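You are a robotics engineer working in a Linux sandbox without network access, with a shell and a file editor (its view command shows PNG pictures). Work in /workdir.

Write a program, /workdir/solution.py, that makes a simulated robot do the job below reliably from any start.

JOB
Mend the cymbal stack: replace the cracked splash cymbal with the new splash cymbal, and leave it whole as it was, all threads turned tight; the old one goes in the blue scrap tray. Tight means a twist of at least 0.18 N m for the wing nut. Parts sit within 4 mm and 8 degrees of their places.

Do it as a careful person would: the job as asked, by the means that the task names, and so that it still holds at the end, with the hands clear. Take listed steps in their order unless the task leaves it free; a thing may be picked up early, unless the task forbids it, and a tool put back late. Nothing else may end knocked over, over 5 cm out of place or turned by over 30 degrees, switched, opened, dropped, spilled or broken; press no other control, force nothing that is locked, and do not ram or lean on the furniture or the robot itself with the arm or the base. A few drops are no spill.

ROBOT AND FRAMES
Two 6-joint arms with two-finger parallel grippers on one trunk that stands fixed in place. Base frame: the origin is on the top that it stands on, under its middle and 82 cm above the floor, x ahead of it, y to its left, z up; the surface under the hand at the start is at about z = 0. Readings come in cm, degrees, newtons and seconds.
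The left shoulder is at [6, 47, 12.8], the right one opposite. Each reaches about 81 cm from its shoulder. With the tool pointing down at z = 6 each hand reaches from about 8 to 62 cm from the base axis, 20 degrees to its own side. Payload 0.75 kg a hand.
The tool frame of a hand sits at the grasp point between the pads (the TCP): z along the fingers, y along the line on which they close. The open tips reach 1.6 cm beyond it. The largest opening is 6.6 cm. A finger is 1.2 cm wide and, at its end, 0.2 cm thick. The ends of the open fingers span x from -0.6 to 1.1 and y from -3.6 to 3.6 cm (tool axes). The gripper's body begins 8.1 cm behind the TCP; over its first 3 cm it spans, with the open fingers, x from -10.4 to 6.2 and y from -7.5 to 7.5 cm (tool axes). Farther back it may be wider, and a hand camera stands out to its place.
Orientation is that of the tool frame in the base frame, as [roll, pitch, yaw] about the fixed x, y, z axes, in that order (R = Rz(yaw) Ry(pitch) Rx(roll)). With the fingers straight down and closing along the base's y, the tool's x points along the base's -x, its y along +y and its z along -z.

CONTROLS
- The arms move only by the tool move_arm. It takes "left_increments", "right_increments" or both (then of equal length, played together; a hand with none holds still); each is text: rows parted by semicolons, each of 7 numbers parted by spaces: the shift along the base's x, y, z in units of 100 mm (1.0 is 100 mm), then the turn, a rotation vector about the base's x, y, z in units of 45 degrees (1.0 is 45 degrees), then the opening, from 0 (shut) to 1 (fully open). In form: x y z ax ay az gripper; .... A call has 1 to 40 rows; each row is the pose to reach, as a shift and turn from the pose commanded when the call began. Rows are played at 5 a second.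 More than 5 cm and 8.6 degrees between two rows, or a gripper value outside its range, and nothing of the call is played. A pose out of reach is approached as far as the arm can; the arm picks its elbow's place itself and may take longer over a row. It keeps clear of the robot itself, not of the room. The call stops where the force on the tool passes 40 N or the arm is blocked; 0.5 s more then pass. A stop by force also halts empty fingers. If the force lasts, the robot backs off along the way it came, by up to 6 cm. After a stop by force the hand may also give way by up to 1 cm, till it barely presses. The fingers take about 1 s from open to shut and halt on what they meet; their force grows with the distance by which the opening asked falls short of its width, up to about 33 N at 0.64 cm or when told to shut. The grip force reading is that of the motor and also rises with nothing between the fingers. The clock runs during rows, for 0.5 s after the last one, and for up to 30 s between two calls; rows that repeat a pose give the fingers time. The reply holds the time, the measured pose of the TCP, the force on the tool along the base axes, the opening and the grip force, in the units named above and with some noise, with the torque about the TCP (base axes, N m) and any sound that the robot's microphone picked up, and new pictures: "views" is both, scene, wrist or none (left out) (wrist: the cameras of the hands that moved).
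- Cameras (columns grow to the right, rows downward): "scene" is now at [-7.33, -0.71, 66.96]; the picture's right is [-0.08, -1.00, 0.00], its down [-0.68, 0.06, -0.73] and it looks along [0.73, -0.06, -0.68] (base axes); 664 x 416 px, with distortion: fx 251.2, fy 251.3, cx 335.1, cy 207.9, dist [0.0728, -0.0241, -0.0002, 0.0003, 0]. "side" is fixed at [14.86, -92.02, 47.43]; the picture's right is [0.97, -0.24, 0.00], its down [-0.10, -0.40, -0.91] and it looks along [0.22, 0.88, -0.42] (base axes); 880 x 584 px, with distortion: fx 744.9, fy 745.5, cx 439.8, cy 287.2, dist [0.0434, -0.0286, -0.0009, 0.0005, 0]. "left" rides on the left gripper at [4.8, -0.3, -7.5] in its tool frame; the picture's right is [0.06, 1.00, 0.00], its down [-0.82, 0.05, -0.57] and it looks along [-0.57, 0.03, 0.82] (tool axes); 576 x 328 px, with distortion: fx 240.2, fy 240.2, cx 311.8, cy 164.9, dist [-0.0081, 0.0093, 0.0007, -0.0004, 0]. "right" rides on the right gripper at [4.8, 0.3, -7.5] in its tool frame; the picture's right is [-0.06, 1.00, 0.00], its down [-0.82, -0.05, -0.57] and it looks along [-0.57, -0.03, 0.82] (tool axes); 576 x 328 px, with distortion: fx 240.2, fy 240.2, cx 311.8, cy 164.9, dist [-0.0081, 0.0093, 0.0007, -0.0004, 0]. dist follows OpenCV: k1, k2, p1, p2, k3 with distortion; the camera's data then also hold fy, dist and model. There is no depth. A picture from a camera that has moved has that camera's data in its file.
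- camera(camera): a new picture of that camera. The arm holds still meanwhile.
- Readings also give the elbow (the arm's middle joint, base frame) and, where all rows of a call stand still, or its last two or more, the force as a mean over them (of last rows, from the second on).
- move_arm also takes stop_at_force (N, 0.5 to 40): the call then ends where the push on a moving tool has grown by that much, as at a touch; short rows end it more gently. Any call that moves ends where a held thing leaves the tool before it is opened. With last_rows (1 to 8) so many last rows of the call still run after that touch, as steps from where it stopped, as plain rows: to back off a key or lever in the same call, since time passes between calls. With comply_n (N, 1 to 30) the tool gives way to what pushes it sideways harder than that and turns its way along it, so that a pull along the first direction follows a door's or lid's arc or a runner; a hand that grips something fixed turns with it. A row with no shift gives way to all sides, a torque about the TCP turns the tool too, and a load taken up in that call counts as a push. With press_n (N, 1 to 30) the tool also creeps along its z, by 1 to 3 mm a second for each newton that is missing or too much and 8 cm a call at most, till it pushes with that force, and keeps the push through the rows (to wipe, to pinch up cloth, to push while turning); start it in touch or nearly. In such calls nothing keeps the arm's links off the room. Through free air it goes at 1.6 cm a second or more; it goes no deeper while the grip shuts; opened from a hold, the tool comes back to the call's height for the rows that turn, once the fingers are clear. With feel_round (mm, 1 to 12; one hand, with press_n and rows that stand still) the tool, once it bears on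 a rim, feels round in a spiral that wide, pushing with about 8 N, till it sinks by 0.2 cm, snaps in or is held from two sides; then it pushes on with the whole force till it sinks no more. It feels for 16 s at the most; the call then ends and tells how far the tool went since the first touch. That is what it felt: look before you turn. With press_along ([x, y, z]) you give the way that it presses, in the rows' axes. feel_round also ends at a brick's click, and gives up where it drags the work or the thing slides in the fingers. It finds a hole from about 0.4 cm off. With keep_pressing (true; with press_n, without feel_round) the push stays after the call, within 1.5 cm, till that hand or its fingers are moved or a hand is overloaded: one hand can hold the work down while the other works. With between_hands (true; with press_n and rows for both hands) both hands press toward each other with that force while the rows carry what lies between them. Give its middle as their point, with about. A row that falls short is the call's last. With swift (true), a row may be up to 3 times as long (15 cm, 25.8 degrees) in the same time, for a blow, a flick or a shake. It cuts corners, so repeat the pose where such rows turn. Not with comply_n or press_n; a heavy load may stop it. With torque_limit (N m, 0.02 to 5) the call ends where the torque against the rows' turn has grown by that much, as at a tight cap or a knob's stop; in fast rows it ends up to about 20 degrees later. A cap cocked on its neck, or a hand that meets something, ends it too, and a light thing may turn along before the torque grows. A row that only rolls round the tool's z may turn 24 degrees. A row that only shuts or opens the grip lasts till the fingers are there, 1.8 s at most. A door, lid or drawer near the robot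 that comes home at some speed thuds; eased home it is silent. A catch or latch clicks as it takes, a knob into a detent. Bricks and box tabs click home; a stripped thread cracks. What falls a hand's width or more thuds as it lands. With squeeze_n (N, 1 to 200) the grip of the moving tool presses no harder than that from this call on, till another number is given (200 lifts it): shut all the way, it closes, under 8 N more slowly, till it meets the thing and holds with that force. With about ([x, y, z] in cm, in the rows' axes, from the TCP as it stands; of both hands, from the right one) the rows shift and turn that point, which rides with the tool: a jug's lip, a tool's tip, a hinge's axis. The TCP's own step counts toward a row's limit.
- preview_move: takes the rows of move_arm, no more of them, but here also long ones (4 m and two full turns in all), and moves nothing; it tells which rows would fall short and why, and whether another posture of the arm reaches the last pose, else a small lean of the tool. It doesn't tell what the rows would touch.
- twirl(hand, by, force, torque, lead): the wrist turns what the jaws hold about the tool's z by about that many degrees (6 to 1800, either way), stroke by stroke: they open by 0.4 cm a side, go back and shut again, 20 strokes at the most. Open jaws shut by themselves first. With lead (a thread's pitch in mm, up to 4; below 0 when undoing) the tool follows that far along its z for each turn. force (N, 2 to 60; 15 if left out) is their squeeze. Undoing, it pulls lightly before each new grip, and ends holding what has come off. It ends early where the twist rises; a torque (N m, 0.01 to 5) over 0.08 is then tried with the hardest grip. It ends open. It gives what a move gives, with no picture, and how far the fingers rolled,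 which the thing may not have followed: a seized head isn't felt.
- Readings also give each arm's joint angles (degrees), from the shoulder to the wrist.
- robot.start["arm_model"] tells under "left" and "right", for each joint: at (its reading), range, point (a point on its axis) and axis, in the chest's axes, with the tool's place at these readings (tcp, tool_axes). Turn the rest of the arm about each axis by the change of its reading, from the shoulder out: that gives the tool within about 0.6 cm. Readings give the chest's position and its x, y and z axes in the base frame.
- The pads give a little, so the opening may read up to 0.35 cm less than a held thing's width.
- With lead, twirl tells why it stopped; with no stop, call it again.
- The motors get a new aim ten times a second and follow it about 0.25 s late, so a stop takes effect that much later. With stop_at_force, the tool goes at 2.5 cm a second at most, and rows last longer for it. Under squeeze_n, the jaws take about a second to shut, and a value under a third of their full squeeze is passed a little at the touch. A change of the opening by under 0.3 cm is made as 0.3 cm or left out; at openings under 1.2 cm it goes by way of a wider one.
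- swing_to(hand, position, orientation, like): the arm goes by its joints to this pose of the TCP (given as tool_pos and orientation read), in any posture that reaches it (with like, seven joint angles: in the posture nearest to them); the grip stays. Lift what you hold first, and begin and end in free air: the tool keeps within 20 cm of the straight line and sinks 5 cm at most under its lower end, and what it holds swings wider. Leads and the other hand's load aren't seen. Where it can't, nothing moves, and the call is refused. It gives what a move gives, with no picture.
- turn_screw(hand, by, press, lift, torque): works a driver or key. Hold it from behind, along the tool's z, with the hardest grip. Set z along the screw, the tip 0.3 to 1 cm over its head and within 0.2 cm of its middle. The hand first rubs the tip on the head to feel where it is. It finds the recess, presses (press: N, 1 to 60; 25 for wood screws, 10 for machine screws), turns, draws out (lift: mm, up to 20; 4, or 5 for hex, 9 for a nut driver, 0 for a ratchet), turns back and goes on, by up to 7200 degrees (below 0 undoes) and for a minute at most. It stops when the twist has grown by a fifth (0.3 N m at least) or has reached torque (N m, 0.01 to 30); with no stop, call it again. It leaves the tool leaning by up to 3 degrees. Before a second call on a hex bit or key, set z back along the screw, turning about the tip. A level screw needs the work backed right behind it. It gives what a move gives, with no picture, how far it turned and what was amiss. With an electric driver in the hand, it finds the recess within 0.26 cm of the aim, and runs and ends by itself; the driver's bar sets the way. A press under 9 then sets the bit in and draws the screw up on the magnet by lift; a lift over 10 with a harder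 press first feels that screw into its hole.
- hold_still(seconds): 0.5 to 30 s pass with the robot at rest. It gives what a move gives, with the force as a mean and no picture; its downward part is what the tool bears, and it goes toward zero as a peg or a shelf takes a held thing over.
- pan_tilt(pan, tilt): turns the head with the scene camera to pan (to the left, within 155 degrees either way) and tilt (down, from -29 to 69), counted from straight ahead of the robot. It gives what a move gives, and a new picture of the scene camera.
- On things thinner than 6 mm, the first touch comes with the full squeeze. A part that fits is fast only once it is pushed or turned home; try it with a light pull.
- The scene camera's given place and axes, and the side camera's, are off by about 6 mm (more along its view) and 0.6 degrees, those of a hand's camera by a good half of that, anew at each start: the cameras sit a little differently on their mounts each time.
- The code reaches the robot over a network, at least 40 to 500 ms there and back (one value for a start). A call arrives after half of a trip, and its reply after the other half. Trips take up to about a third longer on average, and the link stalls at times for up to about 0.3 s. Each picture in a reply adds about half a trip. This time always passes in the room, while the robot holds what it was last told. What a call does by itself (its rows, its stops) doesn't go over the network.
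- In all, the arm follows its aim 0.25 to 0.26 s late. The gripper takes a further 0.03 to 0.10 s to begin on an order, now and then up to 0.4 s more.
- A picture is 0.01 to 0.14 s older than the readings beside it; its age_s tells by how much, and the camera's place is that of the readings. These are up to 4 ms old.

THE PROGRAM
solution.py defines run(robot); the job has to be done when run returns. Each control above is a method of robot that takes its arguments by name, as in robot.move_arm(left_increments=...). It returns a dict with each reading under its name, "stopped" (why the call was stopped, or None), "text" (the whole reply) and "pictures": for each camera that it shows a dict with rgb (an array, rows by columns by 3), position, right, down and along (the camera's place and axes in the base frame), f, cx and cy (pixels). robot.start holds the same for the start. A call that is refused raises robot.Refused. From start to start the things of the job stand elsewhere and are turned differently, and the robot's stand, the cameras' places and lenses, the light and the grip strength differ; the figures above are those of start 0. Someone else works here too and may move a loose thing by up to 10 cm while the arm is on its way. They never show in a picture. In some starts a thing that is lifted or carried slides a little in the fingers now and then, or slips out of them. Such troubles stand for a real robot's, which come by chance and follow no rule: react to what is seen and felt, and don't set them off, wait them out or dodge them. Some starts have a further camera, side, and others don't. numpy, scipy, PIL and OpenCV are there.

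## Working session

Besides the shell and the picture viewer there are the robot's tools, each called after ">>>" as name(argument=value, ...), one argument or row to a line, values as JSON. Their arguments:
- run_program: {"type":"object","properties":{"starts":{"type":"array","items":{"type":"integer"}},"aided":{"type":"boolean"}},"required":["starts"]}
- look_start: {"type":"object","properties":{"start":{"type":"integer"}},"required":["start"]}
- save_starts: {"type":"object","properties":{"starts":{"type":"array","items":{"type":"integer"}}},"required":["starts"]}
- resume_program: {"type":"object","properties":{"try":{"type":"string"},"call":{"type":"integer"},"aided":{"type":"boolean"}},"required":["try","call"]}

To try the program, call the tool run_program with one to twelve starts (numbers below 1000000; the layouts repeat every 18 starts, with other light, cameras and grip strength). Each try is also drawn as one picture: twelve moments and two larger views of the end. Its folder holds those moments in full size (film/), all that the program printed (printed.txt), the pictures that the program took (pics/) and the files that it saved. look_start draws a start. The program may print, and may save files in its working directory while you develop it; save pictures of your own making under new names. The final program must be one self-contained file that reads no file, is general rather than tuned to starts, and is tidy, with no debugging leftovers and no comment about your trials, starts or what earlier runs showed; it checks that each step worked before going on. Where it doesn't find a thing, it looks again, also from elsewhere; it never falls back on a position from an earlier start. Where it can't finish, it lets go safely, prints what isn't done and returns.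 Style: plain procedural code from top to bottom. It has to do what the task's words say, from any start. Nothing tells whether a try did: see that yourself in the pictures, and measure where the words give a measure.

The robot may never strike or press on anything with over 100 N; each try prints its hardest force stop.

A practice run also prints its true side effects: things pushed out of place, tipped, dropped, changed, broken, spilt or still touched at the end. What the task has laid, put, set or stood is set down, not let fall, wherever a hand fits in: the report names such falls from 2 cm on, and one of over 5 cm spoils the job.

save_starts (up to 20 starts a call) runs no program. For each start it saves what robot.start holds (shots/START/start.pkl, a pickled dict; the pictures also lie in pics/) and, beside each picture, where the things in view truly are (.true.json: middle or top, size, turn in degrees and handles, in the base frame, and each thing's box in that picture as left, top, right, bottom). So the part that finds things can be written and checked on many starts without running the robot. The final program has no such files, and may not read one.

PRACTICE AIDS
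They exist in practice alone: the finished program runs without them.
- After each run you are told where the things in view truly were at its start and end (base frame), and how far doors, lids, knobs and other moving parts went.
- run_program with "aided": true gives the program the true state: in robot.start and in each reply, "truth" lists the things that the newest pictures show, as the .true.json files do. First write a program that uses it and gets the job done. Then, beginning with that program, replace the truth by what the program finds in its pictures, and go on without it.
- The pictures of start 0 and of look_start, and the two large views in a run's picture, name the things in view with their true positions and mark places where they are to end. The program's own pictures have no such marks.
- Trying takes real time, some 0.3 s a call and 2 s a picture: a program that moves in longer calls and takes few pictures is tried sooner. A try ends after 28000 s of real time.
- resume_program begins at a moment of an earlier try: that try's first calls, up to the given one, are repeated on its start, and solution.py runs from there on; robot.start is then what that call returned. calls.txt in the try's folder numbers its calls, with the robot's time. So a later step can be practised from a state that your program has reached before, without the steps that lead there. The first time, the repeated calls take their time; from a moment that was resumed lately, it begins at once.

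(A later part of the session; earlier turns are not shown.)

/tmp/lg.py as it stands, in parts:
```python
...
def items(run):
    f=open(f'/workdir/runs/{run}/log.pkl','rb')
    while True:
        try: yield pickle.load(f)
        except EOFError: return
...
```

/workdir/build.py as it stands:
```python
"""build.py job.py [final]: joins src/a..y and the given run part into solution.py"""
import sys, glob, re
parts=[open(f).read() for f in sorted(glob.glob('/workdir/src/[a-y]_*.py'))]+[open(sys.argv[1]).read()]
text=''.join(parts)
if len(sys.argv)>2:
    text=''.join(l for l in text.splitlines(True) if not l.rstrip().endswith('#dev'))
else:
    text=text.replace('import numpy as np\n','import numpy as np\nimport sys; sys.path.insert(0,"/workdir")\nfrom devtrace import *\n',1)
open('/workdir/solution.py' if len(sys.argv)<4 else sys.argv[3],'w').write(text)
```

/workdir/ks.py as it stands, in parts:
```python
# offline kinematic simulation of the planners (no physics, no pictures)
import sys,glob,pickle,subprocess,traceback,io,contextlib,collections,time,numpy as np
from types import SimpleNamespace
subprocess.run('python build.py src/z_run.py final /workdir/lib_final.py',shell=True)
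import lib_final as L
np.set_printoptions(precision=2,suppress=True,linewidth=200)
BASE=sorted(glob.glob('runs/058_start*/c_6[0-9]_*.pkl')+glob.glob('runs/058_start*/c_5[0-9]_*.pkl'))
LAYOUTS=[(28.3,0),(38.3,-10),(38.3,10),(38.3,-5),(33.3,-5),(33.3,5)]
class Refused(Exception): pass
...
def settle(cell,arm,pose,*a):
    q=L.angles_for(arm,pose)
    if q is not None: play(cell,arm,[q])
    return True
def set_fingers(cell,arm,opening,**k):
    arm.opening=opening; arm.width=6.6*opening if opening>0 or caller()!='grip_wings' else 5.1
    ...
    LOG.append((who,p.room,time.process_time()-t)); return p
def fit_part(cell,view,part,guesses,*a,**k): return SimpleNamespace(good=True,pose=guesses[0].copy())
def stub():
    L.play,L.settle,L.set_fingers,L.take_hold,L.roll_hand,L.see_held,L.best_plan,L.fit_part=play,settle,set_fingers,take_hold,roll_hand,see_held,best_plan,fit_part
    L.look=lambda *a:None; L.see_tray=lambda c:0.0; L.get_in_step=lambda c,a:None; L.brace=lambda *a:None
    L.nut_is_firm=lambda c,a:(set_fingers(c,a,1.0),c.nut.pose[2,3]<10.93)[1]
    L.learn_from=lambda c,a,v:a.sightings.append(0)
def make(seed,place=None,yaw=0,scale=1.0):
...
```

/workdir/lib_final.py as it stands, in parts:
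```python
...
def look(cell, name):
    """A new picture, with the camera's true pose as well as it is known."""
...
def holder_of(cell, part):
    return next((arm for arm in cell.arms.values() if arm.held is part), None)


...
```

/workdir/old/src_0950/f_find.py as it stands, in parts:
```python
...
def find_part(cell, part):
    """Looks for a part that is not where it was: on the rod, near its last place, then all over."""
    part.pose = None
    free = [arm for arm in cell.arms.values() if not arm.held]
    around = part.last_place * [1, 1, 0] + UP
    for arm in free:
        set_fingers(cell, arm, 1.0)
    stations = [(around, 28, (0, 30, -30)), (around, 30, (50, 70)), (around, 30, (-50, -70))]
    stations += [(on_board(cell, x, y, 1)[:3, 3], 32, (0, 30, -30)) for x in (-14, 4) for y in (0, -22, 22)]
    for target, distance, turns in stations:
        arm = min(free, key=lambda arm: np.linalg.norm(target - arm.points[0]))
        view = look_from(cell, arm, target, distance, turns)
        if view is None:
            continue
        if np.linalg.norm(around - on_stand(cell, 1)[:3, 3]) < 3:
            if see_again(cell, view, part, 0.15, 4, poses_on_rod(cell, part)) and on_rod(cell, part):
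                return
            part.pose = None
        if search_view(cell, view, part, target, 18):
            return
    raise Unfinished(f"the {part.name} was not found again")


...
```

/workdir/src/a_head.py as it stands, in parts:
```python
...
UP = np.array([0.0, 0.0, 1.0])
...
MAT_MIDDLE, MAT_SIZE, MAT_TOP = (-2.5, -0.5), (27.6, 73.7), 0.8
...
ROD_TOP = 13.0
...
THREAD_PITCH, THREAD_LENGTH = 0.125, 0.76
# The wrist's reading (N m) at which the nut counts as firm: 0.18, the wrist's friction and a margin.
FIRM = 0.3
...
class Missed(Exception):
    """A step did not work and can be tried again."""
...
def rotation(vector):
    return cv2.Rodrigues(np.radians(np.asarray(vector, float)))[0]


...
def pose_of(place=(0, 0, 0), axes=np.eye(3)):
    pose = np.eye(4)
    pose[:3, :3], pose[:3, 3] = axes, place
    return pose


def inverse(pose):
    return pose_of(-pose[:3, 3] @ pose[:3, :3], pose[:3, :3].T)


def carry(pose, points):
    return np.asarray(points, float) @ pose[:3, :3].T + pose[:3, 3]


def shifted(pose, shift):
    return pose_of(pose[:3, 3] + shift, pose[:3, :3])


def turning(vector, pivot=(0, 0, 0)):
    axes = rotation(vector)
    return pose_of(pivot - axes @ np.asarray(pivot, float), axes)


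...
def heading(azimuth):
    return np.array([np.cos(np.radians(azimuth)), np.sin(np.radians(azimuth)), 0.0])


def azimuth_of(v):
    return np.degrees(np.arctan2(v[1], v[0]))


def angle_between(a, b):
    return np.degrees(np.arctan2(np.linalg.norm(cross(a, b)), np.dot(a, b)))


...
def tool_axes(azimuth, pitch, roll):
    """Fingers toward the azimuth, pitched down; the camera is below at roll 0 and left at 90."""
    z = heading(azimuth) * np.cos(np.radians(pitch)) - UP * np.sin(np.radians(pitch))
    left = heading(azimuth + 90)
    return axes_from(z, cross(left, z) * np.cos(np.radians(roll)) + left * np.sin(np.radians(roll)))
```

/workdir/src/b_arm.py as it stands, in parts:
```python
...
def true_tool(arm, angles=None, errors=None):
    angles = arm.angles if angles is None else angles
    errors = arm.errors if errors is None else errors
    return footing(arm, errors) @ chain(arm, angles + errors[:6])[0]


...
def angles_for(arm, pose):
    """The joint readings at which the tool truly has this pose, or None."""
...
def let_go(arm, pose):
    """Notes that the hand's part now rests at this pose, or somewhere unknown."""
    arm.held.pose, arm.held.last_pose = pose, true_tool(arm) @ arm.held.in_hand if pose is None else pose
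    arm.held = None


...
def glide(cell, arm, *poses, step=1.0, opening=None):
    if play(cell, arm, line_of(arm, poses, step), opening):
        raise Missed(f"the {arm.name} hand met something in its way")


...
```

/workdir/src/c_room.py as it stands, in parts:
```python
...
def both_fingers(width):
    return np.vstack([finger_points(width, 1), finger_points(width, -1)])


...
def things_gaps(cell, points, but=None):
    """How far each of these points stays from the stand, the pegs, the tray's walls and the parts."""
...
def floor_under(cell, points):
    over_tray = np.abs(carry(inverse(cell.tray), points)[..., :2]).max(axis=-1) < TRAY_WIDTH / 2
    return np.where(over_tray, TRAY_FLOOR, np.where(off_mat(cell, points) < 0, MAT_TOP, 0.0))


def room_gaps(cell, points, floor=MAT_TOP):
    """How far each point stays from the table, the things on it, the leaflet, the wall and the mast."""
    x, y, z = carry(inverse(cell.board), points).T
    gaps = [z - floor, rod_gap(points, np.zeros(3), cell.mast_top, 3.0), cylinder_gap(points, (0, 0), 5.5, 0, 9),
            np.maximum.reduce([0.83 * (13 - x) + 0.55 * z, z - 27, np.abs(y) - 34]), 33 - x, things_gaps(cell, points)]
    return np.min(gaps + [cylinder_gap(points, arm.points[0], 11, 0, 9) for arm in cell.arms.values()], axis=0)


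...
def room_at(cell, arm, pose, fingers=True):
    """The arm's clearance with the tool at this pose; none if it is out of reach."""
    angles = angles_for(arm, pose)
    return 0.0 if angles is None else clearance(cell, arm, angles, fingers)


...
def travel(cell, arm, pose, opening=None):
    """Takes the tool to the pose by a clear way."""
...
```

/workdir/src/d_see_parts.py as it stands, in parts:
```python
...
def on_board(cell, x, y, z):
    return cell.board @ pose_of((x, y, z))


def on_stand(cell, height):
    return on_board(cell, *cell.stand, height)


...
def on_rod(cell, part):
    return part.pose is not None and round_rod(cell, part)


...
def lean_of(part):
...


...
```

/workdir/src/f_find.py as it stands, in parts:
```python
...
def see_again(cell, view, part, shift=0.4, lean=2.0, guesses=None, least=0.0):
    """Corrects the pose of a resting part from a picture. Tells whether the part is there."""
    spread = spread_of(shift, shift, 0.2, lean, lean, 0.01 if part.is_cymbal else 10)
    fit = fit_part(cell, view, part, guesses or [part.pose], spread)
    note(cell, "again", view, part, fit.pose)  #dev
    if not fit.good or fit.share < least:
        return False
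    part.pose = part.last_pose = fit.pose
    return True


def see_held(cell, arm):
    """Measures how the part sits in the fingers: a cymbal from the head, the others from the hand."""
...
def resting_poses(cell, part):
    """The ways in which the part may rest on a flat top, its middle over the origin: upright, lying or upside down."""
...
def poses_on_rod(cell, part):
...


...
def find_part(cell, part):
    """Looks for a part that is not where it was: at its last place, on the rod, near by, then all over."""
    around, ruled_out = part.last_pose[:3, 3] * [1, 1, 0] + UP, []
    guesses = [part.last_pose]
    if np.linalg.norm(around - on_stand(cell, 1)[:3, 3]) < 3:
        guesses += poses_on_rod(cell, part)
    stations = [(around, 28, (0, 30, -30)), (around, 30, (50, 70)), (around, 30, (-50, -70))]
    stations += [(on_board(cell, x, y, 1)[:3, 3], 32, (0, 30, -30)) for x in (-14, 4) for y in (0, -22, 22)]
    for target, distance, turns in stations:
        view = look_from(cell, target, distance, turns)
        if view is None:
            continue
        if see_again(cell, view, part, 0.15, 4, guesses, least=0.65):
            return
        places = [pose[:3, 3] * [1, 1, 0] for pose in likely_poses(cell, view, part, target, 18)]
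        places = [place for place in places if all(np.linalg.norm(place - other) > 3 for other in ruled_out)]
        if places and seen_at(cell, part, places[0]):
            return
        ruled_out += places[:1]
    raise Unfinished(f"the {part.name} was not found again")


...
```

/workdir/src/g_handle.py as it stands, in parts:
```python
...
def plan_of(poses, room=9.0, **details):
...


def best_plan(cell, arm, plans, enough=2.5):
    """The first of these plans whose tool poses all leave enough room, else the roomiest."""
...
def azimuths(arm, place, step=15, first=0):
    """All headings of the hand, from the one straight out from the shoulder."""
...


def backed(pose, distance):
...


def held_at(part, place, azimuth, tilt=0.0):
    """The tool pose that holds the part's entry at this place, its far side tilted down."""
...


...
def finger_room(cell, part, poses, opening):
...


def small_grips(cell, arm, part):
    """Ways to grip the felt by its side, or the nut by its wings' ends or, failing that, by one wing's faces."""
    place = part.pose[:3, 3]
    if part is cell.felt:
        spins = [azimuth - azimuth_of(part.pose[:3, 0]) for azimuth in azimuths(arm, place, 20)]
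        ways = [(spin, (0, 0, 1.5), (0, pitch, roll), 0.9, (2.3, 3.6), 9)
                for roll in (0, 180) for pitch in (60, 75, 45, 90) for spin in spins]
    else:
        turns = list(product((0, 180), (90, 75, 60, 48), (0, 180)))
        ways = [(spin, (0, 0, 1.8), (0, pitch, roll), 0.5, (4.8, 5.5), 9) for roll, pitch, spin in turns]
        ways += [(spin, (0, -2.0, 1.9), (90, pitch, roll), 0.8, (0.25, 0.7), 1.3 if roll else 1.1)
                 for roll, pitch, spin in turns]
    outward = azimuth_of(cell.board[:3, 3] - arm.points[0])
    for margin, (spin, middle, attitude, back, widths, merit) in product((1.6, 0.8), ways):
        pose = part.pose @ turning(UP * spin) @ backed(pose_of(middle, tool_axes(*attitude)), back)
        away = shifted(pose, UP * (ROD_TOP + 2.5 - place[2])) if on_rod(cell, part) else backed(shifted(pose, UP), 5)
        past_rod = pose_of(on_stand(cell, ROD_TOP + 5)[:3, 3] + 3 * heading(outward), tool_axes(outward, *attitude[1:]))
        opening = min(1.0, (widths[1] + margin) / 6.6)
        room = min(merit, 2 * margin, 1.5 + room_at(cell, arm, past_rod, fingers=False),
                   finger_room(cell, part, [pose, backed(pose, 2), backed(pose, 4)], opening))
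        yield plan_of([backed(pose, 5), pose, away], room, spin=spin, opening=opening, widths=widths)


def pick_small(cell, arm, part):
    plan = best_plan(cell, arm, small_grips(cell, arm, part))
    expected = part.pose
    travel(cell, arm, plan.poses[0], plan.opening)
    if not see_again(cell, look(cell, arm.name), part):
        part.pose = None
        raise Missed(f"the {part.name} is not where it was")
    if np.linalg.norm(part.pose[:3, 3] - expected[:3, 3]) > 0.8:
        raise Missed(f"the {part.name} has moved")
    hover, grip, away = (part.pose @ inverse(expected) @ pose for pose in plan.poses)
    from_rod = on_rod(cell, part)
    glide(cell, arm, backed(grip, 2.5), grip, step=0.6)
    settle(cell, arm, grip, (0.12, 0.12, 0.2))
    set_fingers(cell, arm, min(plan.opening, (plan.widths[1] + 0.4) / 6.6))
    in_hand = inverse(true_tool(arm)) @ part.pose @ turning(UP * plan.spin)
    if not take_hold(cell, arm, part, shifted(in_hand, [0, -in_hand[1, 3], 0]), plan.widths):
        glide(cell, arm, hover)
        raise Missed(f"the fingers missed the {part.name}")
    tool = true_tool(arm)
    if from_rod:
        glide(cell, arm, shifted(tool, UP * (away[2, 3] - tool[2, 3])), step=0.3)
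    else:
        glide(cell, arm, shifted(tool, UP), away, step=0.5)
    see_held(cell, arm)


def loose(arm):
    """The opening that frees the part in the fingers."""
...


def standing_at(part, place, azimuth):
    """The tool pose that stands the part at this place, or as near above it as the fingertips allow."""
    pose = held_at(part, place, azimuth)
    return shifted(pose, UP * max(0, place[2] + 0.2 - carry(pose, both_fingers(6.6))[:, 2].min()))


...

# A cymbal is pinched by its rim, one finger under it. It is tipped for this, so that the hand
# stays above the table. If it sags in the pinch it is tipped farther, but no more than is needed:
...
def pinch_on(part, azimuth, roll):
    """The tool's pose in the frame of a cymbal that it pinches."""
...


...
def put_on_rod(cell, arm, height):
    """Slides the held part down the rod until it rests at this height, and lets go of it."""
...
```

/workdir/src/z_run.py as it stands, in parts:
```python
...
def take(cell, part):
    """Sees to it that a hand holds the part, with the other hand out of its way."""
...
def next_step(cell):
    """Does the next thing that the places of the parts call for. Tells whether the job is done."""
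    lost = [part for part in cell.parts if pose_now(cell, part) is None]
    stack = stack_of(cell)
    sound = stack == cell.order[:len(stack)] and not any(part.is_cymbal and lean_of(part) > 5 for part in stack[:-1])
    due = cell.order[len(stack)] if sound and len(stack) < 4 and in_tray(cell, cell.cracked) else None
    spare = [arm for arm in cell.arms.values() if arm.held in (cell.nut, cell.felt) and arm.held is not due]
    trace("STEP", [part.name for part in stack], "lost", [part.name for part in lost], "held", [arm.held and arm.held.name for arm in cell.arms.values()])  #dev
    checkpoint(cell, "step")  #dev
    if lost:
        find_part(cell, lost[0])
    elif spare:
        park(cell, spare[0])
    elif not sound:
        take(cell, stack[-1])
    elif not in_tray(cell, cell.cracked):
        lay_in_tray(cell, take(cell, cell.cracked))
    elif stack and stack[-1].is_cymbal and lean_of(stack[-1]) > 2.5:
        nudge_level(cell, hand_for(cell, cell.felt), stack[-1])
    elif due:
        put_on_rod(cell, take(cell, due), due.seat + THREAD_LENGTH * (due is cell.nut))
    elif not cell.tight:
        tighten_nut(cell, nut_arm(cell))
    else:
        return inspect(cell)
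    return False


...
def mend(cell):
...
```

```bash
cd /workdir && python - <<'E'
p='src/f_find.py'; s=open(p).read()
s=s.replace('''    guesses = [part.last_pose]
    if np.linalg.norm(around - on_stand(cell, 1)[:3, 3]) < 3:
        guesses += poses_on_rod(cell, part)
''','''    off_stand = np.linalg.norm(around - on_stand(cell, 1)[:3, 3]) > 3
    guesses = [part.last_pose] if part.is_cymbal and off_stand else poses_on_rod(cell, part)
''')
s=s.replace('"""Looks for a part that is not where it was: at its last place, on the rod, near by, then all over."""','"""Looks for a part that is not where it was: on the rod, near its last place, then all over."""')
open(p,'w').write(s)
p='src/g_handle.py'; s=open(p).read()
a=s.index('def small_grips'); b=s.index('def pick_small')
s=s[:a]+'''def tip_height(cell, pose):
    """How far the open fingertips are above the ground."""
    points = carry(pose, both_fingers(6.6))
    return (points[:, 2] - floor_under(cell, points)).min()


def grip_ways(cell, arm, part):
    """The felt is gripped by its side, the nut by its wings' ends or, failing that, by one wing's faces.

    Each way gives a turn under which the part looks the same, the point between the pads, the hand's
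    attitude, how far it stays back, the widths to expect and the most room that the way is credited with.
    A part that has fallen over is gripped from as near its top as the ground allows.
    """
    side, ends = ((0, 0, 1.5), 0.9, (2.3, 3.6)), ((0, 0, 1.8), 0.5, (4.8, 5.5))
    if lean_of(part) > 45:
        turns = [UP * 0, UP * 180] + [(180, 0, 0), (0, 180, 0)] * (part is cell.felt)
        return [(turn, (0, pitch, roll), *(side if part is cell.felt else ends), 1.2 + pitch / 300)
                for pitch in np.linspace(45, -90, 13) for roll in (0, 180) for turn in turns]
    if part is cell.felt:
        spins = [azimuth - azimuth_of(part.pose[:3, 0]) for azimuth in azimuths(arm, part.pose[:3, 3], 20)]
        return [(UP * spin, (0, pitch, roll), *side, 9) for roll, pitch, spin in product((0, 180), (60, 75, 45, 90), spins)]
    turns = list(product((0, 180), (90, 75, 60, 48), (0, 180)))
    return ([(UP * spin, (0, pitch, roll), *ends, 9) for roll, pitch, spin in turns]
            + [(UP * spin, (90, pitch, roll), (0, -2.0, 1.9), 0.8, (0.25, 0.7), 1.3 if roll else 1.1)
               for roll, pitch, spin in turns])


def small_grips(cell, arm, part):
    outward = azimuth_of(cell.board[:3, 3] - arm.points[0])
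    for margin, (turn, attitude, middle, back, widths, merit) in product((1.6, 0.8), grip_ways(cell, arm, part)):
        turn = turning(turn, UP * part.height / 2)
        pose = part.pose @ turn @ backed(pose_of(middle, tool_axes(*attitude)), back)
        pose = shifted(pose, UP * np.clip(0.25 - tip_height(cell, pose), 0, 0.8))
        away = shifted(pose, UP * (ROD_TOP + 2.5 - part.pose[2, 3])) if on_rod(cell, part) else backed(shifted(pose, UP), 5)
        past_rod = pose_of(on_stand(cell, ROD_TOP + 5)[:3, 3] + 3 * heading(outward), tool_axes(outward, *attitude[1:]))
        opening = min(1.0, (widths[1] + margin) / 6.6)
        room = min(merit, 2 * margin, 1.5 + room_at(cell, arm, past_rod, fingers=False),
                   finger_room(cell, part, [pose, backed(pose, 2), backed(pose, 4)], opening))
        yield plan_of([backed(pose, 5), pose, away], room, turn=turn, opening=opening, widths=widths)


'''+s[b:]
s=s.replace("part.pose @ turning(UP * plan.spin)","part.pose @ plan.turn")
a=s.index('def standing_at'); b=s.index('# A cymbal is pinched')
s=s[:a]+'''def lean_in_hand(part):
    return angle_between(part.in_hand[:3, 2], -UP)


def standing_at(cell, part, place, azimuth, tilt):
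    """The tool pose that sets the part on the ground at this place, or as near above it as the fingertips allow."""
    pose = held_at(part, place, azimuth, tilt)
    return shifted(pose, UP * max(place[2] - carry(pose @ part.in_hand, part.corners)[:, 2].min(), 0.2 - tip_height(cell, pose)))


def park(cell, arm):
    """Sets the nut or the felt on the mat in front of the stack, as upright as the hand can hold it there.

    If that is too far over for it to stand up, its top is turned toward the arm for the next grip.
    """
    part, lean = arm.held, lean_in_hand(arm.held)
    spots = [(-13, 1), (-13, -7), (-13, 6)] if part is cell.felt else [(-13, -7), (-13, 6.5), (-13, 1)]
    plans = []
    for tilt, spot in product([lean - 45, lean - 57] if lean > UPRIGHT else [0], spots):
        place = on_board(cell, *spot, MAT_TOP)[:3, 3]
        room = min(2 * things_gaps(cell, part.hull + place).min(), 1.2 if tilt > UPRIGHT else 9)
        for azimuth in azimuths(arm, place)[::-1 if tilt > UPRIGHT else 1]:
            pose = standing_at(cell, part, place, azimuth, tilt)
            plans.append(plan_of([shifted(pose, UP * 4), pose, backed(pose, 5)], way=(place, azimuth, tilt),
                                 room=min(room, finger_room(cell, part, [shifted(pose, UP * 0.3)], loose(arm)))))
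    plan = best_plan(cell, arm, plans)
    travel(cell, arm, plan.poses[0])
    see_held(cell, arm)
    pose = standing_at(cell, part, *plan.way)
    glide(cell, arm, shifted(pose, UP * 0.5))
    settle(cell, arm, shifted(pose, UP * 0.5), (0.3, 0.3, 0.2))
    glide(cell, arm, shifted(pose, -UP * 0.15), step=0.2)
    release_small(cell, arm, MAT_TOP)


def release_small(cell, arm, height):
    part, tool = arm.held, true_tool(arm)
    pose = tool @ part.in_hand
    stands = angle_between(pose[:3, 2], UP) < UPRIGHT
    let_go(arm, pose_of([*pose[:2, 3], height], rotation(UP * azimuth_of(pose[:3, 0]))) if stands else None)
    set_fingers(cell, arm, loose(arm))
    glide(cell, arm, backed(tool, 5), step=0.7)
    if not stands or not see_again(cell, look(cell, arm.name), part):
        part.pose = None
        raise Missed(f"the {part.name} does not stand where it was set")
    if abs(part.pose[2, 3] - height) < 0.5:
        part.pose[2, 3] = height


'''+s[b:]
s=s.replace("    if lean_of(part) > 45:\n        turns","    if lean_of(part) > UPRIGHT:\n        turns")
open(p,'w').write(s)
p='src/a_head.py'; s=open(p).read()
s=s.replace("# The wrist's reading (N m)","# The nut and the felt stand up by themselves from leans up to this.\nUPRIGHT = 55.0\n# The wrist's reading (N m)")
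open(p,'w').write(s)
p='src/z_run.py'; s=open(p).read()
s=s.replace('''    elif due:
        put_on_rod(cell, take(cell, due), due.seat + THREAD_LENGTH * (due is cell.nut))
''','''    elif due and not holder_of(cell, due):
        take(cell, due)
    elif due:
        put_on_rod(cell, take(cell, due), due.seat + THREAD_LENGTH * (due is cell.nut))
''')
s=s.replace('''    spare = [arm for arm in cell.arms.values() if arm.held in (cell.nut, cell.felt) and arm.held is not due]
''','''    spare = [arm for arm in cell.arms.values()
             if arm.held in (cell.nut, cell.felt) and (arm.held is not due or lean_in_hand(due) > UPRIGHT)]
''')
open(p,'w').write(s)
E
grep -n "last_place\|plan.spin" src/*.py devtrace.py ks.py; python - <<'E'
import re
p='/workdir/devtrace.py'; s=open(p).read()
s=s.replace("""    return True
def restore""","""    import sys
    G=sys._getframe(1).f_globals; fresh=type(cell)(); G['set_up_parts'](fresh)
    for old,new in zip(cell.parts,fresh.parts):
        vars(old).update(vars(new))
        if not hasattr(old,'last_pose'): old.last_pose=G['pose_of'](old.last_place)
    return True
def restore""")
open(p,'w').write(s)
E
cd /workdir; ./mk; cat > /tmp/l.py <<'E'
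# lying parts in the kinematic sim
import sys; sys.path.insert(0,'/workdir')
import ks, numpy as np, io, contextlib, collections, traceback
from multiprocessing import Pool
L=ks.L
def one(seed):
    ks.stub(); ks.SLIDE=0; cell,place=ks.make(seed,scale=.4); r=np.random.default_rng(seed)
    part=cell.nut if seed%4 else cell.felt
    cell.cracked.pose=cell.tray@L.pose_of(L.UP*L.TRAY_FLOOR); cell.new.pose=L.on_stand(cell,cell.new.seat)
    if part is cell.felt:
        cell.nut.pose=L.on_board(cell,-13,-7,.8); a=cell.arms['right']; a.width=.15; a.opening=0
        L.note_held(a,cell.bell,L.inverse(L.pinch_on(cell.bell,80,90))); cell.bell.roll=90
        a.angles=a.command=L.angles_for(a,L.held_at(cell.bell,np.array([30,-32,24.]),30,35))
    part.pose=None
    poses=[p for p in L.resting_poses(cell,part) if p[2,2]<.5]
    while True:
        xy=L.on_board(cell,r.uniform(-19,0),r.uniform(-16,16),0)[:3,3]; xy[2]=L.floor_under(cell,xy)
        if L.room_gaps(cell,(xy+L.UP)[None],-9)[0]>2.8 and np.linalg.norm(xy[:2]-cell.board[:2,3])>11 and xy[2]<1: break
    part.pose=L.shifted(poses[r.integers(len(poses))],xy); story=[f'{part.name} at {(xy-cell.board[:3,3])[:2].round()} lean {L.lean_of(part):.0f}']
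    def find_part(cell,p):
        last=p.last_pose; story.append('lies(%.0f)'%L.angle_between(last[:3,2],L.UP))
        ps=[q for q in L.resting_poses(cell,p) if -.9<q[2,2]<.5]; q=max(ps,key=lambda q:abs(q[:3,2]@last[:3,2]) if p is cell.felt else q[:3,2]@last[:3,2])
        p.pose=L.shifted(q,np.r_[L.carry(last,L.UP*1.3)[:2],.8])
    L.find_part=find_part
    nh=L.note_held
    def note_held(a,p,h): nh(a,p,h); p is part and story.append('grip%.0f'%L.lean_in_hand(p))
    L.note_held=note_held
    out=io.StringIO(); end='done'
    with contextlib.redirect_stdout(out):
        try: L.mend(cell)
        except L.Unfinished as e: end=str(e)
        except Exception: end=traceback.format_exc()
    L.note_held=nh
    return seed,place,end,' '.join(story[:9]),{k[9:50]:v for k,v in collections.Counter(out.getvalue().splitlines()).items() if 'does not stand' not in k}
for r in Pool(2).map(one,range(int(sys.argv[1])),1): print(*r)
E
time python /tmp/l.py 32
```

```text
0 (28.3, 0) Traceback (most recent call last):
  File "/tmp/l.py", line 30, in one
    try: L.mend(cell)
         ~~~~~~^^^^^^
  File "/workdir/lib_final.py", line 1916, in mend
    if attempt(cell, next_step):
       ~~~~~~~^^^^^^^^^^^^^^^^^
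  File "/workdir/lib_final.py", line 1906, in attempt
    return action(cell, *arguments)
  File "/workdir/lib_final.py", line 1893, in next_step
    take(cell, due)
    ~~~~^^^^^^^^^^^
  File "/workdir/lib_final.py", line 1850, in take
    (pick_cymbal if part.is_cymbal else pick_small)(cell, arm, part)
    ~~~~~~~~~~~~~~~~~~~~~~~~~~~~~~~~~~~~~~~~~~~~~~~^^^^^^^^^^^^^^^^^
  File "/workdir/lib_final.py", line 1297, in pick_small
    if not see_again(cell, look(cell, arm.name), part):
           ~~~~~~~~~^^^^^^^^^^^^^^^^^^^^^^^^^^^^^^^^^^
  File "/workdir/lib_final.py", line 1054, in see_again
    if not fit.good or fit.share < least:
                       ^^^^^^^^^
AttributeError: 'types.SimpleNamespace' object has no attribute 'share'
 red felt at [-18. -16.] lean 90 {}
1 (38.3, -10) Traceback (most recent call last):
  File "/tmp/l.py", line 30, in one
    try: L.mend(cell)
         ~~~~~~^^^^^^
  File "/workdir/lib_final.py", line 1916, in mend
    if attempt(cell, next_step):
       ~~~~~~~^^^^^^^^^^^^^^^^^
  File "/workdir/lib_final.py", line 1906, in attempt
    return action(cell, *arguments)
  File "/workdir/lib_final.py", line 1893, in next_step
    take(cell, due)
    ~~~~^^^^^^^^^^^
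  File "/workdir/lib_final.py", line 1850, in take
    (pick_cymbal if part.is_cymbal else pick_small)(cell, arm, part)
    ~~~~~~~~~~~~~~~~~~~~~~~~~~~~~~~~~~~~~~~~~~~~~~~^^^^^^^^^^^^^^^^^
  File "/workdir/lib_final.py", line 1297, in pick_small
    if not see_again(cell, look(cell, arm.name), part):
           ~~~~~~~~~^^^^^^^^^^^^^^^^^^^^^^^^^^^^^^^^^^
  File "/workdir/lib_final.py", line 1054, in see_again
    if not fit.good or fit.share < least:
                       ^^^^^^^^^
AttributeError: 'types.SimpleNamespace' object has no attribute 'share'
 wing nut at [-13.  -2.] lean 114 {}
2 (38.3, 10) Traceback (most recent call last):
  File "/tmp/l.py", line 30, in one
    try: L.mend(cell)
         ~~~~~~^^^^^^
  File "/workdir/lib_final.py", line 1916, in mend
    if attempt(cell, next_step):
       ~~~~~~~^^^^^^^^^^^^^^^^^
  File "/workdir/lib_final.py", line 1906, in attempt
    return action(cell, *arguments)
  File "/workdir/lib_final.py", line 1893, in next_step
    take(cell, due)
    ~~~~^^^^^^^^^^^
  File "/workdir/lib_final.py", line 1850, in take
    (pick_cymbal if part.is_cymbal else pick_small)(cell, arm, part)
    ~~~~~~~~~~~~~~~~~~~~~~~~~~~~~~~~~~~~~~~~~~~~~~~^^^^^^^^^^^^^^^^^
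  File "/workdir/lib_final.py", line 1297, in pick_small
    if not see_again(cell, look(cell, arm.name), part):
           ~~~~~~~~~^^^^^^^^^^^^^^^^^^^^^^^^^^^^^^^^^^
  File "/workdir/lib_final.py", line 1054, in see_again
    if not fit.good or fit.share < least:
                       ^^^^^^^^^
AttributeError: 'types.SimpleNamespace' object has no attribute 'share'
 wing nut at [-14.  -6.] lean 114 {}
3 (38.3, -5) too many steps went wrong wing nut at [-17.  -8.] lean 114 {'the right arm has no room for the next mo': 16}
4 (33.3, -5) Traceback (most recent call last):
  File "/tmp/l.py", line 30, in one
    try: L.mend(cell)
         ~~~~~~^^^^^^
  File "/workdir/lib_final.py", line 1916, in mend
    if attempt(cell, next_step):
       ~~~~~~~^^^^^^^^^^^^^^^^^
  File "/workdir/lib_final.py", line 1906, in attempt
    return action(cell, *arguments)
  File "/workdir/lib_final.py", line 1893, in next_step
    take(cell, due)
    ~~~~^^^^^^^^^^^
  File "/workdir/lib_final.py", line 1850, in take
    (pick_cymbal if part.is_cymbal else pick_small)(cell, arm, part)
    ~~~~~~~~~~~~~~~~~~~~~~~~~~~~~~~~~~~~~~~~~~~~~~~^^^^^^^^^^^^^^^^^
  File "/workdir/lib_final.py", line 1297, in pick_small
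    if not see_again(cell, look(cell, arm.name), part):
           ~~~~~~~~~^^^^^^^^^^^^^^^^^^^^^^^^^^^^^^^^^^
  File "/workdir/lib_final.py", line 1054, in see_again
    if not fit.good or fit.share < least:
                       ^^^^^^^^^
AttributeError: 'types.SimpleNamespace' object has no attribute 'share'
 red felt at [-1. 14.] lean 90 {}
5 (33.3, 5) too many steps went wrong wing nut at [-9. -7.] lean 180 {'the left arm has no room for the next mov': 16}
6 (28.3, 0) too many steps went wrong wing nut at [-12.  -4.] lean 114 {'the left arm has no room for the next mov': 16}
7 (38.3, -10) Traceback (most recent call last):
  File "/tmp/l.py", line 30, in one
    try: L.mend(cell)
         ~~~~~~^^^^^^
  File "/workdir/lib_final.py", line 1916, in mend
    if attempt(cell, next_step):
       ~~~~~~~^^^^^^^^^^^^^^^^^
  File "/workdir/lib_final.py", line 1906, in attempt
    return action(cell, *arguments)
  File "/workdir/lib_final.py", line 1893, in next_step
    take(cell, due)
    ~~~~^^^^^^^^^^^
  File "/workdir/lib_final.py", line 1850, in take
    (pick_cymbal if part.is_cymbal else pick_small)(cell, arm, part)
    ~~~~~~~~~~~~~~~~~~~~~~~~~~~~~~~~~~~~~~~~~~~~~~~^^^^^^^^^^^^^^^^^
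  File "/workdir/lib_final.py", line 1297, in pick_small
    if not see_again(cell, look(cell, arm.name), part):
           ~~~~~~~~~^^^^^^^^^^^^^^^^^^^^^^^^^^^^^^^^^^
  File "/workdir/lib_final.py", line 1054, in see_again
    if not fit.good or fit.share < least:
                       ^^^^^^^^^
AttributeError: 'types.SimpleNamespace' object has no attribute 'share'
 wing nut at [-7. 13.] lean 114 {}
8 (38.3, 10) Traceback (most recent call last):
  File "/tmp/l.py", line 30, in one
    try: L.mend(cell)
         ~~~~~~^^^^^^
  File "/workdir/lib_final.py", line 1916, in mend
    if attempt(cell, next_step):
       ~~~~~~~^^^^^^^^^^^^^^^^^
  File "/workdir/lib_final.py", line 1906, in attempt
    return action(cell, *arguments)
  File "/workdir/lib_final.py", line 1893, in next_step
    take(cell, due)
    ~~~~^^^^^^^^^^^
  File "/workdir/lib_final.py", line 1850, in take
    (pick_cymbal if part.is_cymbal else pick_small)(cell, arm, part)
    ~~~~~~~~~~~~~~~~~~~~~~~~~~~~~~~~~~~~~~~~~~~~~~~^^^^^^^^^^^^^^^^^
  File "/workdir/lib_final.py", line 1297, in pick_small
    if not see_again(cell, look(cell, arm.name), part):
           ~~~~~~~~~^^^^^^^^^^^^^^^^^^^^^^^^^^^^^^^^^^
  File "/workdir/lib_final.py", line 1054, in see_again
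    if not fit.good or fit.share < least:
                       ^^^^^^^^^
AttributeError: 'types.SimpleNamespace' object has no attribute 'share'
 red felt at [-17.  -0.] lean 90 {}
9 (38.3, -5) too many steps went wrong wing nut at [-7.  9.] lean 114 {'the right arm has no room for the next mo': 16}
10 (33.3, -5) too many steps went wrong wing nut at [-6. 11.] lean 114 {'the right arm has no room for the next mo': 16}
11 (33.3, 5) too many steps went wrong wing nut at [-17.  -0.] lean 114 {'the left arm has no room for the next mov': 16}
12 (28.3, 0) Traceback (most recent call last):
  File "/tmp/l.py", line 30, in one
    try: L.mend(cell)
         ~~~~~~^^^^^^
  File "/workdir/lib_final.py", line 1916, in mend
    if attempt(cell, next_step):
       ~~~~~~~^^^^^^^^^^^^^^^^^
  File "/workdir/lib_final.py", line 1906, in attempt
    return action(cell, *arguments)
  File "/workdir/lib_final.py", line 1893, in next_step
    take(cell, due)
    ~~~~^^^^^^^^^^^
  File "/workdir/lib_final.py", line 1850, in take
    (pick_cymbal if part.is_cymbal else pick_small)(cell, arm, part)
    ~~~~~~~~~~~~~~~~~~~~~~~~~~~~~~~~~~~~~~~~~~~~~~~^^^^^^^^^^^^^^^^^
  File "/workdir/lib_final.py", line 1297, in pick_small
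    if not see_again(cell, look(cell, arm.name), part):
           ~~~~~~~~~^^^^^^^^^^^^^^^^^^^^^^^^^^^^^^^^^^
  File "/workdir/lib_final.py", line 1054, in see_again
    if not fit.good or fit.share < least:
                       ^^^^^^^^^
AttributeError: 'types.SimpleNamespace' object has no attribute 'share'
 red felt at [-2. 11.] lean 90 {}
13 (38.3, -10) too many steps went wrong wing nut at [-3. 11.] lean 114 {'the right arm has no room for the next mo': 16}
14 (38.3, 10) too many steps went wrong wing nut at [-5. 12.] lean 114 {'the left arm has no room for the next mov': 16}
15 (38.3, -5) too many steps went wrong wing nut at [-6. 10.] lean 114 {'the right arm has no room for the next mo': 16}
16 (33.3, -5) Traceback (most recent call last):
  File "/tmp/l.py", line 30, in one
    try: L.mend(cell)
         ~~~~~~^^^^^^
  File "/workdir/lib_final.py", line 1916, in mend
    if attempt(cell, next_step):
       ~~~~~~~^^^^^^^^^^^^^^^^^
  File "/workdir/lib_final.py", line 1906, in attempt
    return action(cell, *arguments)
  File "/workdir/lib_final.py", line 1893, in next_step
    take(cell, due)
    ~~~~^^^^^^^^^^^
  File "/workdir/lib_final.py", line 1850, in take
    (pick_cymbal if part.is_cymbal else pick_small)(cell, arm, part)
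    ~~~~~~~~~~~~~~~~~~~~~~~~~~~~~~~~~~~~~~~~~~~~~~~^^^^^^^^^^^^^^^^^
  File "/workdir/lib_final.py", line 1297, in pick_small
    if not see_again(cell, look(cell, arm.name), part):
           ~~~~~~~~~^^^^^^^^^^^^^^^^^^^^^^^^^^^^^^^^^^
  File "/workdir/lib_final.py", line 1054, in see_again
    if not fit.good or fit.share < least:
                       ^^^^^^^^^
AttributeError: 'types.SimpleNamespace' object has no attribute 'share'
 red felt at [-3. 11.] lean 90 {}
17 (33.3, 5) Traceback (most recent call last):
  File "/tmp/l.py", line 30, in one
    try: L.mend(cell)
         ~~~~~~^^^^^^
  File "/workdir/lib_final.py", line 1916, in mend
    if attempt(cell, next_step):
       ~~~~~~~^^^^^^^^^^^^^^^^^
  File "/workdir/lib_final.py", line 1906, in attempt
    return action(cell, *arguments)
  File "/workdir/lib_final.py", line 1893, in next_step
    take(cell, due)
    ~~~~^^^^^^^^^^^
  File "/workdir/lib_final.py", line 1850, in take
    (pick_cymbal if part.is_cymbal else pick_small)(cell, arm, part)
    ~~~~~~~~~~~~~~~~~~~~~~~~~~~~~~~~~~~~~~~~~~~~~~~^^^^^^^^^^^^^^^^^
  File "/workdir/lib_final.py", line 1297, in pick_small
    if not see_again(cell, look(cell, arm.name), part):
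           ~~~~~~~~~^^^^^^^^^^^^^^^^^^^^^^^^^^^^^^^^^^
  File "/workdir/lib_final.py", line 1054, in see_again
    if not fit.good or fit.share < least:
                       ^^^^^^^^^
AttributeError: 'types.SimpleNamespace' object has no attribute 'share'
 wing nut at [-15.  -4.] lean 180 {}
18 (28.3, 0) too many steps went wrong wing nut at [-11.   7.] lean 180 {'the right arm has no room for the next mo': 16}
19 (38.3, -10) Traceback (most recent call last):
  File "/tmp/l.py", line 30, in one
    try: L.mend(cell)
         ~~~~~~^^^^^^
  File "/workdir/lib_final.py", line 1916, in mend
    if attempt(cell, next_step):
       ~~~~~~~^^^^^^^^^^^^^^^^^
  File "/workdir/lib_final.py", line 1906, in attempt
    return action(cell, *arguments)
  File "/workdir/lib_final.py", line 1893, in next_step
    take(cell, due)
    ~~~~^^^^^^^^^^^
  File "/workdir/lib_final.py", line 1850, in take
    (pick_cymbal if part.is_cymbal else pick_small)(cell, arm, part)
    ~~~~~~~~~~~~~~~~~~~~~~~~~~~~~~~~~~~~~~~~~~~~~~~^^^^^^^^^^^^^^^^^
  File "/workdir/lib_final.py", line 1297, in pick_small
    if not see_again(cell, look(cell, arm.name), part):
           ~~~~~~~~~^^^^^^^^^^^^^^^^^^^^^^^^^^^^^^^^^^
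  File "/workdir/lib_final.py", line 1054, in see_again
    if not fit.good or fit.share < least:
                       ^^^^^^^^^
AttributeError: 'types.SimpleNamespace' object has no attribute 'share'
 wing nut at [-13.   7.] lean 180 {}
20 (38.3, 10) Traceback (most recent call last):
  File "/tmp/l.py", line 30, in one
    try: L.mend(cell)
         ~~~~~~^^^^^^
  File "/workdir/lib_final.py", line 1916, in mend
    if attempt(cell, next_step):
       ~~~~~~~^^^^^^^^^^^^^^^^^
  File "/workdir/lib_final.py", line 1906, in attempt
    return action(cell, *arguments)
  File "/workdir/lib_final.py", line 1893, in next_step
    take(cell, due)
    ~~~~^^^^^^^^^^^
  File "/workdir/lib_final.py", line 1850, in take
    (pick_cymbal if part.is_cymbal else pick_small)(cell, arm, part)
    ~~~~~~~~~~~~~~~~~~~~~~~~~~~~~~~~~~~~~~~~~~~~~~~^^^^^^^^^^^^^^^^^
  File "/workdir/lib_final.py", line 1297, in pick_small
    if not see_again(cell, look(cell, arm.name), part):
           ~~~~~~~~~^^^^^^^^^^^^^^^^^^^^^^^^^^^^^^^^^^
  File "/workdir/lib_final.py", line 1054, in see_again
    if not fit.good or fit.share < least:
                       ^^^^^^^^^
AttributeError: 'types.SimpleNamespace' object has no attribute 'share'
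 red felt at [-14.  -1.] lean 90 {}
21 (38.3, -5) too many steps went wrong wing nut at [-7. 16.] lean 114 {'the right arm has no room for the next mo': 16}
22 (33.3, -5) Traceback (most recent call last):
  File "/tmp/l.py", line 30, in one
    try: L.mend(cell)
         ~~~~~~^^^^^^
  File "/workdir/lib_final.py", line 1916, in mend
    if attempt(cell, next_step):
       ~~~~~~~^^^^^^^^^^^^^^^^^
  File "/workdir/lib_final.py", line 1906, in attempt
    return action(cell, *arguments)
  File "/workdir/lib_final.py", line 1893, in next_step
    take(cell, due)
    ~~~~^^^^^^^^^^^
  File "/workdir/lib_final.py", line 1850, in take
    (pick_cymbal if part.is_cymbal else pick_small)(cell, arm, part)
    ~~~~~~~~~~~~~~~~~~~~~~~~~~~~~~~~~~~~~~~~~~~~~~~^^^^^^^^^^^^^^^^^
  File "/workdir/lib_final.py", line 1297, in pick_small
    if not see_again(cell, look(cell, arm.name), part):
           ~~~~~~~~~^^^^^^^^^^^^^^^^^^^^^^^^^^^^^^^^^^
  File "/workdir/lib_final.py", line 1054, in see_again
    if not fit.good or fit.share < least:
                       ^^^^^^^^^
AttributeError: 'types.SimpleNamespace' object has no attribute 'share'
 wing nut at [-12.  -9.] lean 180 {}
23 (33.3, 5) too many steps went wrong wing nut at [-7. 11.] lean 114 {'the left arm has no room for the next mov': 16}
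24 (28.3, 0) too many steps went wrong red felt at [-5. 10.] lean 90 {'the left arm has no room for the next mov': 16}
25 (38.3, -10) Traceback (most recent call last):
  File "/tmp/l.py", line 30, in one
    try: L.mend(cell)
         ~~~~~~^^^^^^
  File "/workdir/lib_final.py", line 1916, in mend
    if attempt(cell, next_step):
       ~~~~~~~^^^^^^^^^^^^^^^^^
  File "/workdir/lib_final.py", line 1906, in attempt
    return action(cell, *arguments)
  File "/workdir/lib_final.py", line 1893, in next_step
    take(cell, due)
    ~~~~^^^^^^^^^^^
  File "/workdir/lib_final.py", line 1850, in take
    (pick_cymbal if part.is_cymbal else pick_small)(cell, arm, part)
    ~~~~~~~~~~~~~~~~~~~~~~~~~~~~~~~~~~~~~~~~~~~~~~~^^^^^^^^^^^^^^^^^
  File "/workdir/lib_final.py", line 1297, in pick_small
    if not see_again(cell, look(cell, arm.name), part):
           ~~~~~~~~~^^^^^^^^^^^^^^^^^^^^^^^^^^^^^^^^^^
  File "/workdir/lib_final.py", line 1054, in see_again
    if not fit.good or fit.share < least:
                       ^^^^^^^^^
AttributeError: 'types.SimpleNamespace' object has no attribute 'share'
 wing nut at [-15.  -4.] lean 114 {}
26 (38.3, 10) Traceback (most recent call last):
  File "/tmp/l.py", line 30, in one
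    try: L.mend(cell)
         ~~~~~~^^^^^^
  File "/workdir/lib_final.py", line 1916, in mend
    if attempt(cell, next_step):
       ~~~~~~~^^^^^^^^^^^^^^^^^
  File "/workdir/lib_final.py", line 1906, in attempt
    return action(cell, *arguments)
  File "/workdir/lib_final.py", line 1893, in next_step
    take(cell, due)
    ~~~~^^^^^^^^^^^
  File "/workdir/lib_final.py", line 1850, in take
    (pick_cymbal if part.is_cymbal else pick_small)(cell, arm, part)
    ~~~~~~~~~~~~~~~~~~~~~~~~~~~~~~~~~~~~~~~~~~~~~~~^^^^^^^^^^^^^^^^^
  File "/workdir/lib_final.py", line 1297, in pick_small
    if not see_again(cell, look(cell, arm.name), part):
           ~~~~~~~~~^^^^^^^^^^^^^^^^^^^^^^^^^^^^^^^^^^
  File "/workdir/lib_final.py", line 1054, in see_again
    if not fit.good or fit.share < least:
                       ^^^^^^^^^
AttributeError: 'types.SimpleNamespace' object has no attribute 'share'
 wing nut at [-10.  -9.] lean 114 {}
27 (38.3, -5) too many steps went wrong wing nut at [-17.  -6.] lean 114 {'the right arm has no room for the next mo': 16}
28 (33.3, -5) Traceback (most recent call last):
  File "/tmp/l.py", line 30, in one
    try: L.mend(cell)
         ~~~~~~^^^^^^
  File "/workdir/lib_final.py", line 1916, in mend
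    if attempt(cell, next_step):
       ~~~~~~~^^^^^^^^^^^^^^^^^
  File "/workdir/lib_final.py", line 1906, in attempt
    return action(cell, *arguments)
  File "/workdir/lib_final.py", line 1893, in next_step
    take(cell, due)
    ~~~~^^^^^^^^^^^
  File "/workdir/lib_final.py", line 1850, in take
    (pick_cymbal if part.is_cymbal else pick_small)(cell, arm, part)
    ~~~~~~~~~~~~~~~~~~~~~~~~~~~~~~~~~~~~~~~~~~~~~~~^^^^^^^^^^^^^^^^^
  File "/workdir/lib_final.py", line 1297, in pick_small
    if not see_again(cell, look(cell, arm.name), part):
           ~~~~~~~~~^^^^^^^^^^^^^^^^^^^^^^^^^^^^^^^^^^
  File "/workdir/lib_final.py", line 1054, in see_again
    if not fit.good or fit.share < least:
                       ^^^^^^^^^
AttributeError: 'types.SimpleNamespace' object has no attribute 'share'
 red felt at [-3. 12.] lean 90 {}
29 (33.3, 5) too many steps went wrong wing nut at [-18.   0.] lean 114 {'the left arm has no room for the next mov': 16}
30 (28.3, 0) Traceback (most recent call last):
  File "/tmp/l.py", line 30, in one
    try: L.mend(cell)
         ~~~~~~^^^^^^
  File "/workdir/lib_final.py", line 1916, in mend
    if attempt(cell, next_step):
       ~~~~~~~^^^^^^^^^^^^^^^^^
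  File "/workdir/lib_final.py", line 1906, in attempt
    return action(cell, *arguments)
  File "/workdir/lib_final.py", line 1893, in next_step
    take(cell, due)
    ~~~~^^^^^^^^^^^
  File "/workdir/lib_final.py", line 1850, in take
    (pick_cymbal if part.is_cymbal else pick_small)(cell, arm, part)
    ~~~~~~~~~~~~~~~~~~~~~~~~~~~~~~~~~~~~~~~~~~~~~~~^^^^^^^^^^^^^^^^^
  File "/workdir/lib_final.py", line 1297, in pick_small
    if not see_again(cell, look(cell, arm.name), part):
           ~~~~~~~~~^^^^^^^^^^^^^^^^^^^^^^^^^^^^^^^^^^
  File "/workdir/lib_final.py", line 1054, in see_again
    if not fit.good or fit.share < least:
                       ^^^^^^^^^
AttributeError: 'types.SimpleNamespace' object has no attribute 'share'
 wing nut at [-15.  -2.] lean 114 {}
31 (38.3, -10) too many steps went wrong wing nut at [-18. -10.] lean 180 {'the right arm has no room for the next mo': 16}
real	0m36.696s
user	1m4.683s
sys	0m0.193s
```

```bash
cd /workdir; sed -i 's/SimpleNamespace(good=True,pose=/SimpleNamespace(good=True,share=1,pose=/' ks.py && python - <<'E'
p='/tmp/l.py'; s=open(p).read()
s=s.replace("if p[2,2]<.5]\n","if (p[2,2]<.5)!=UPR]\n").replace("L=ks.L\n","L=ks.L; UPR=len(sys.argv)>2\n")
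s=s.replace("""r.uniform(-19,0),r.uniform(-16,16),0)[:3,3]; xy[2]=L.floor_under(cell,xy)""","""*(np.array([-13,1 if part is cell.felt else -7])+L.heading(r.uniform(0,360))[:2]*r.uniform(2,10)),0)[:3,3]; xy[2]=L.floor_under(cell,xy)""")
s=s.replace("[0]>2.8 and np.linalg.norm(xy[:2]-cell.board[:2,3])>11","[0]>part.radius+.2 and np.linalg.norm(xy[:2]-cell.board[:2,3])>10.5")
s=s.replace("end=traceback.format_exc()","end=traceback.format_exc()[-200:]")
s=s.replace("for r in Pool(2).map(one,range(int(sys.argv[1])),1): print(*r)","""R=Pool(2).map(one,range(int(sys.argv[1])),1)
for r in R:
    if r[2]!='done' or r[4]: print(*r)
print(collections.Counter((r[2]=='done',r[3].count('grip')) for r in R))""")
open(p,'w').write(s)
E
(time python /tmp/l.py 60 u; python /tmp/l.py 40) 2>&1 | cut -c1-190 | head -50
```

```text
Counter({(True, 1): 60})

real	0m43.367s
user	1m20.264s
sys	0m0.152s
3 (38.3, -5) too many steps went wrong wing nut at [-10.  -5.] lean 114 {'the right arm has no room for the next mo': 16}
5 (33.3, 5) too many steps went wrong wing nut at [-17.  -7.] lean 180 {'the left arm has no room for the next mov': 16}
6 (28.3, 0) too many steps went wrong wing nut at [-18.  -8.] lean 180 {'the left arm has no room for the next mov': 16}
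7 (38.3, -10) too many steps went wrong wing nut at [-20. -13.] lean 114 grip135 lies(90) grip146 lies(101) grip158 lies(112) grip146 lies(101) {}
9 (38.3, -5) too many steps went wrong wing nut at [-10. -10.] lean 114 {'the right arm has no room for the next mo': 16}
10 (33.3, -5) too many steps went wrong wing nut at [-10.  -8.] lean 180 grip157 lies(113) grip135 lies(90) grip158 lies(113) grip146 lies(101) {}
12 (28.3, 0) too many steps went wrong red felt at [-12.   4.] lean 90 {'the left arm has no room for the next mov': 16}
13 (38.3, -10) too many steps went wrong wing nut at [-14.  -8.] lean 180 grip146 lies(101) grip146 lies(101) grip146 lies(101) grip146 lies(101) {}
14 (38.3, 10) too many steps went wrong wing nut at [-20.  -5.] lean 180 {'the left arm has no room for the next mov': 16}
17 (33.3, 5) too many steps went wrong wing nut at [-11. -10.] lean 114 grip124 lies(79) grip124 lies(79) grip124 lies(79) grip124 lies(79) {}
18 (28.3, 0) too many steps went wrong wing nut at [-19.  -3.] lean 180 {'the right arm has no room for the next mo': 16}
22 (33.3, -5) too many steps went wrong wing nut at [-15.  -4.] lean 180 grip146 lies(101) grip135 lies(90) grip158 lies(113) grip146 lies(101) {}
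23 (33.3, 5) too many steps went wrong wing nut at [-11.  -5.] lean 114 {'the left arm has no room for the next mov': 16}
25 (38.3, -10) too many steps went wrong wing nut at [-12.  -5.] lean 114 {'the right arm has no room for the next mo': 16}
26 (38.3, 10) too many steps went wrong wing nut at [-17.  -7.] lean 114 {'the left arm has no room for the next mov': 16}
27 (38.3, -5) too many steps went wrong wing nut at [-9. -7.] lean 114 {'the right arm has no room for the next mo': 16}
29 (33.3, 5) too many steps went wrong wing nut at [-17.  -7.] lean 114 {'the left arm has no room for the next mov': 16}
31 (38.3, -10) too many steps went wrong wing nut at [-11.  -9.] lean 114 {'the right arm has no room for the next mo': 16}
32 (38.3, 10) too many steps went wrong red felt at [-9.  7.] lean 90 {'the left arm has no room for the next mov': 16}
33 (38.3, -5) too many steps went wrong wing nut at [-19.  -5.] lean 180 {'the right arm has no room for the next mo': 16}
34 (33.3, -5) too many steps went wrong wing nut at [-13.  -0.] lean 114 grip158 lies(113) grip169 {'the right arm has no room for the next mo': 15}
35 (33.3, 5) too many steps went wrong wing nut at [-16.  -2.] lean 180 grip146 lies(101) grip124 lies(79) grip124 lies(79) grip124 lies(79) {}
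36 (28.3, 0) too many steps went wrong red felt at [-11.   6.] lean 90 {'the left arm has no room for the next mov': 16}
37 (38.3, -10) too many steps went wrong wing nut at [-15.  -2.] lean 180 grip135 lies(90) grip124 lies(79) grip158 lies(112) grip146 lies(101) {}
38 (38.3, 10) too many steps went wrong wing nut at [-17.  -7.] lean 114 {'the left arm has no room for the next mov': 16}
39 (38.3, -5) too many steps went wrong wing nut at [-19.  -7.] lean 180 grip135 lies(90) grip124 lies(79) grip158 lies(113) grip158 lies(113) {}
Counter({(False, 0): 17, (True, 2): 11, (False, 4): 8, (True, 1): 3, (False, 2): 1})
```

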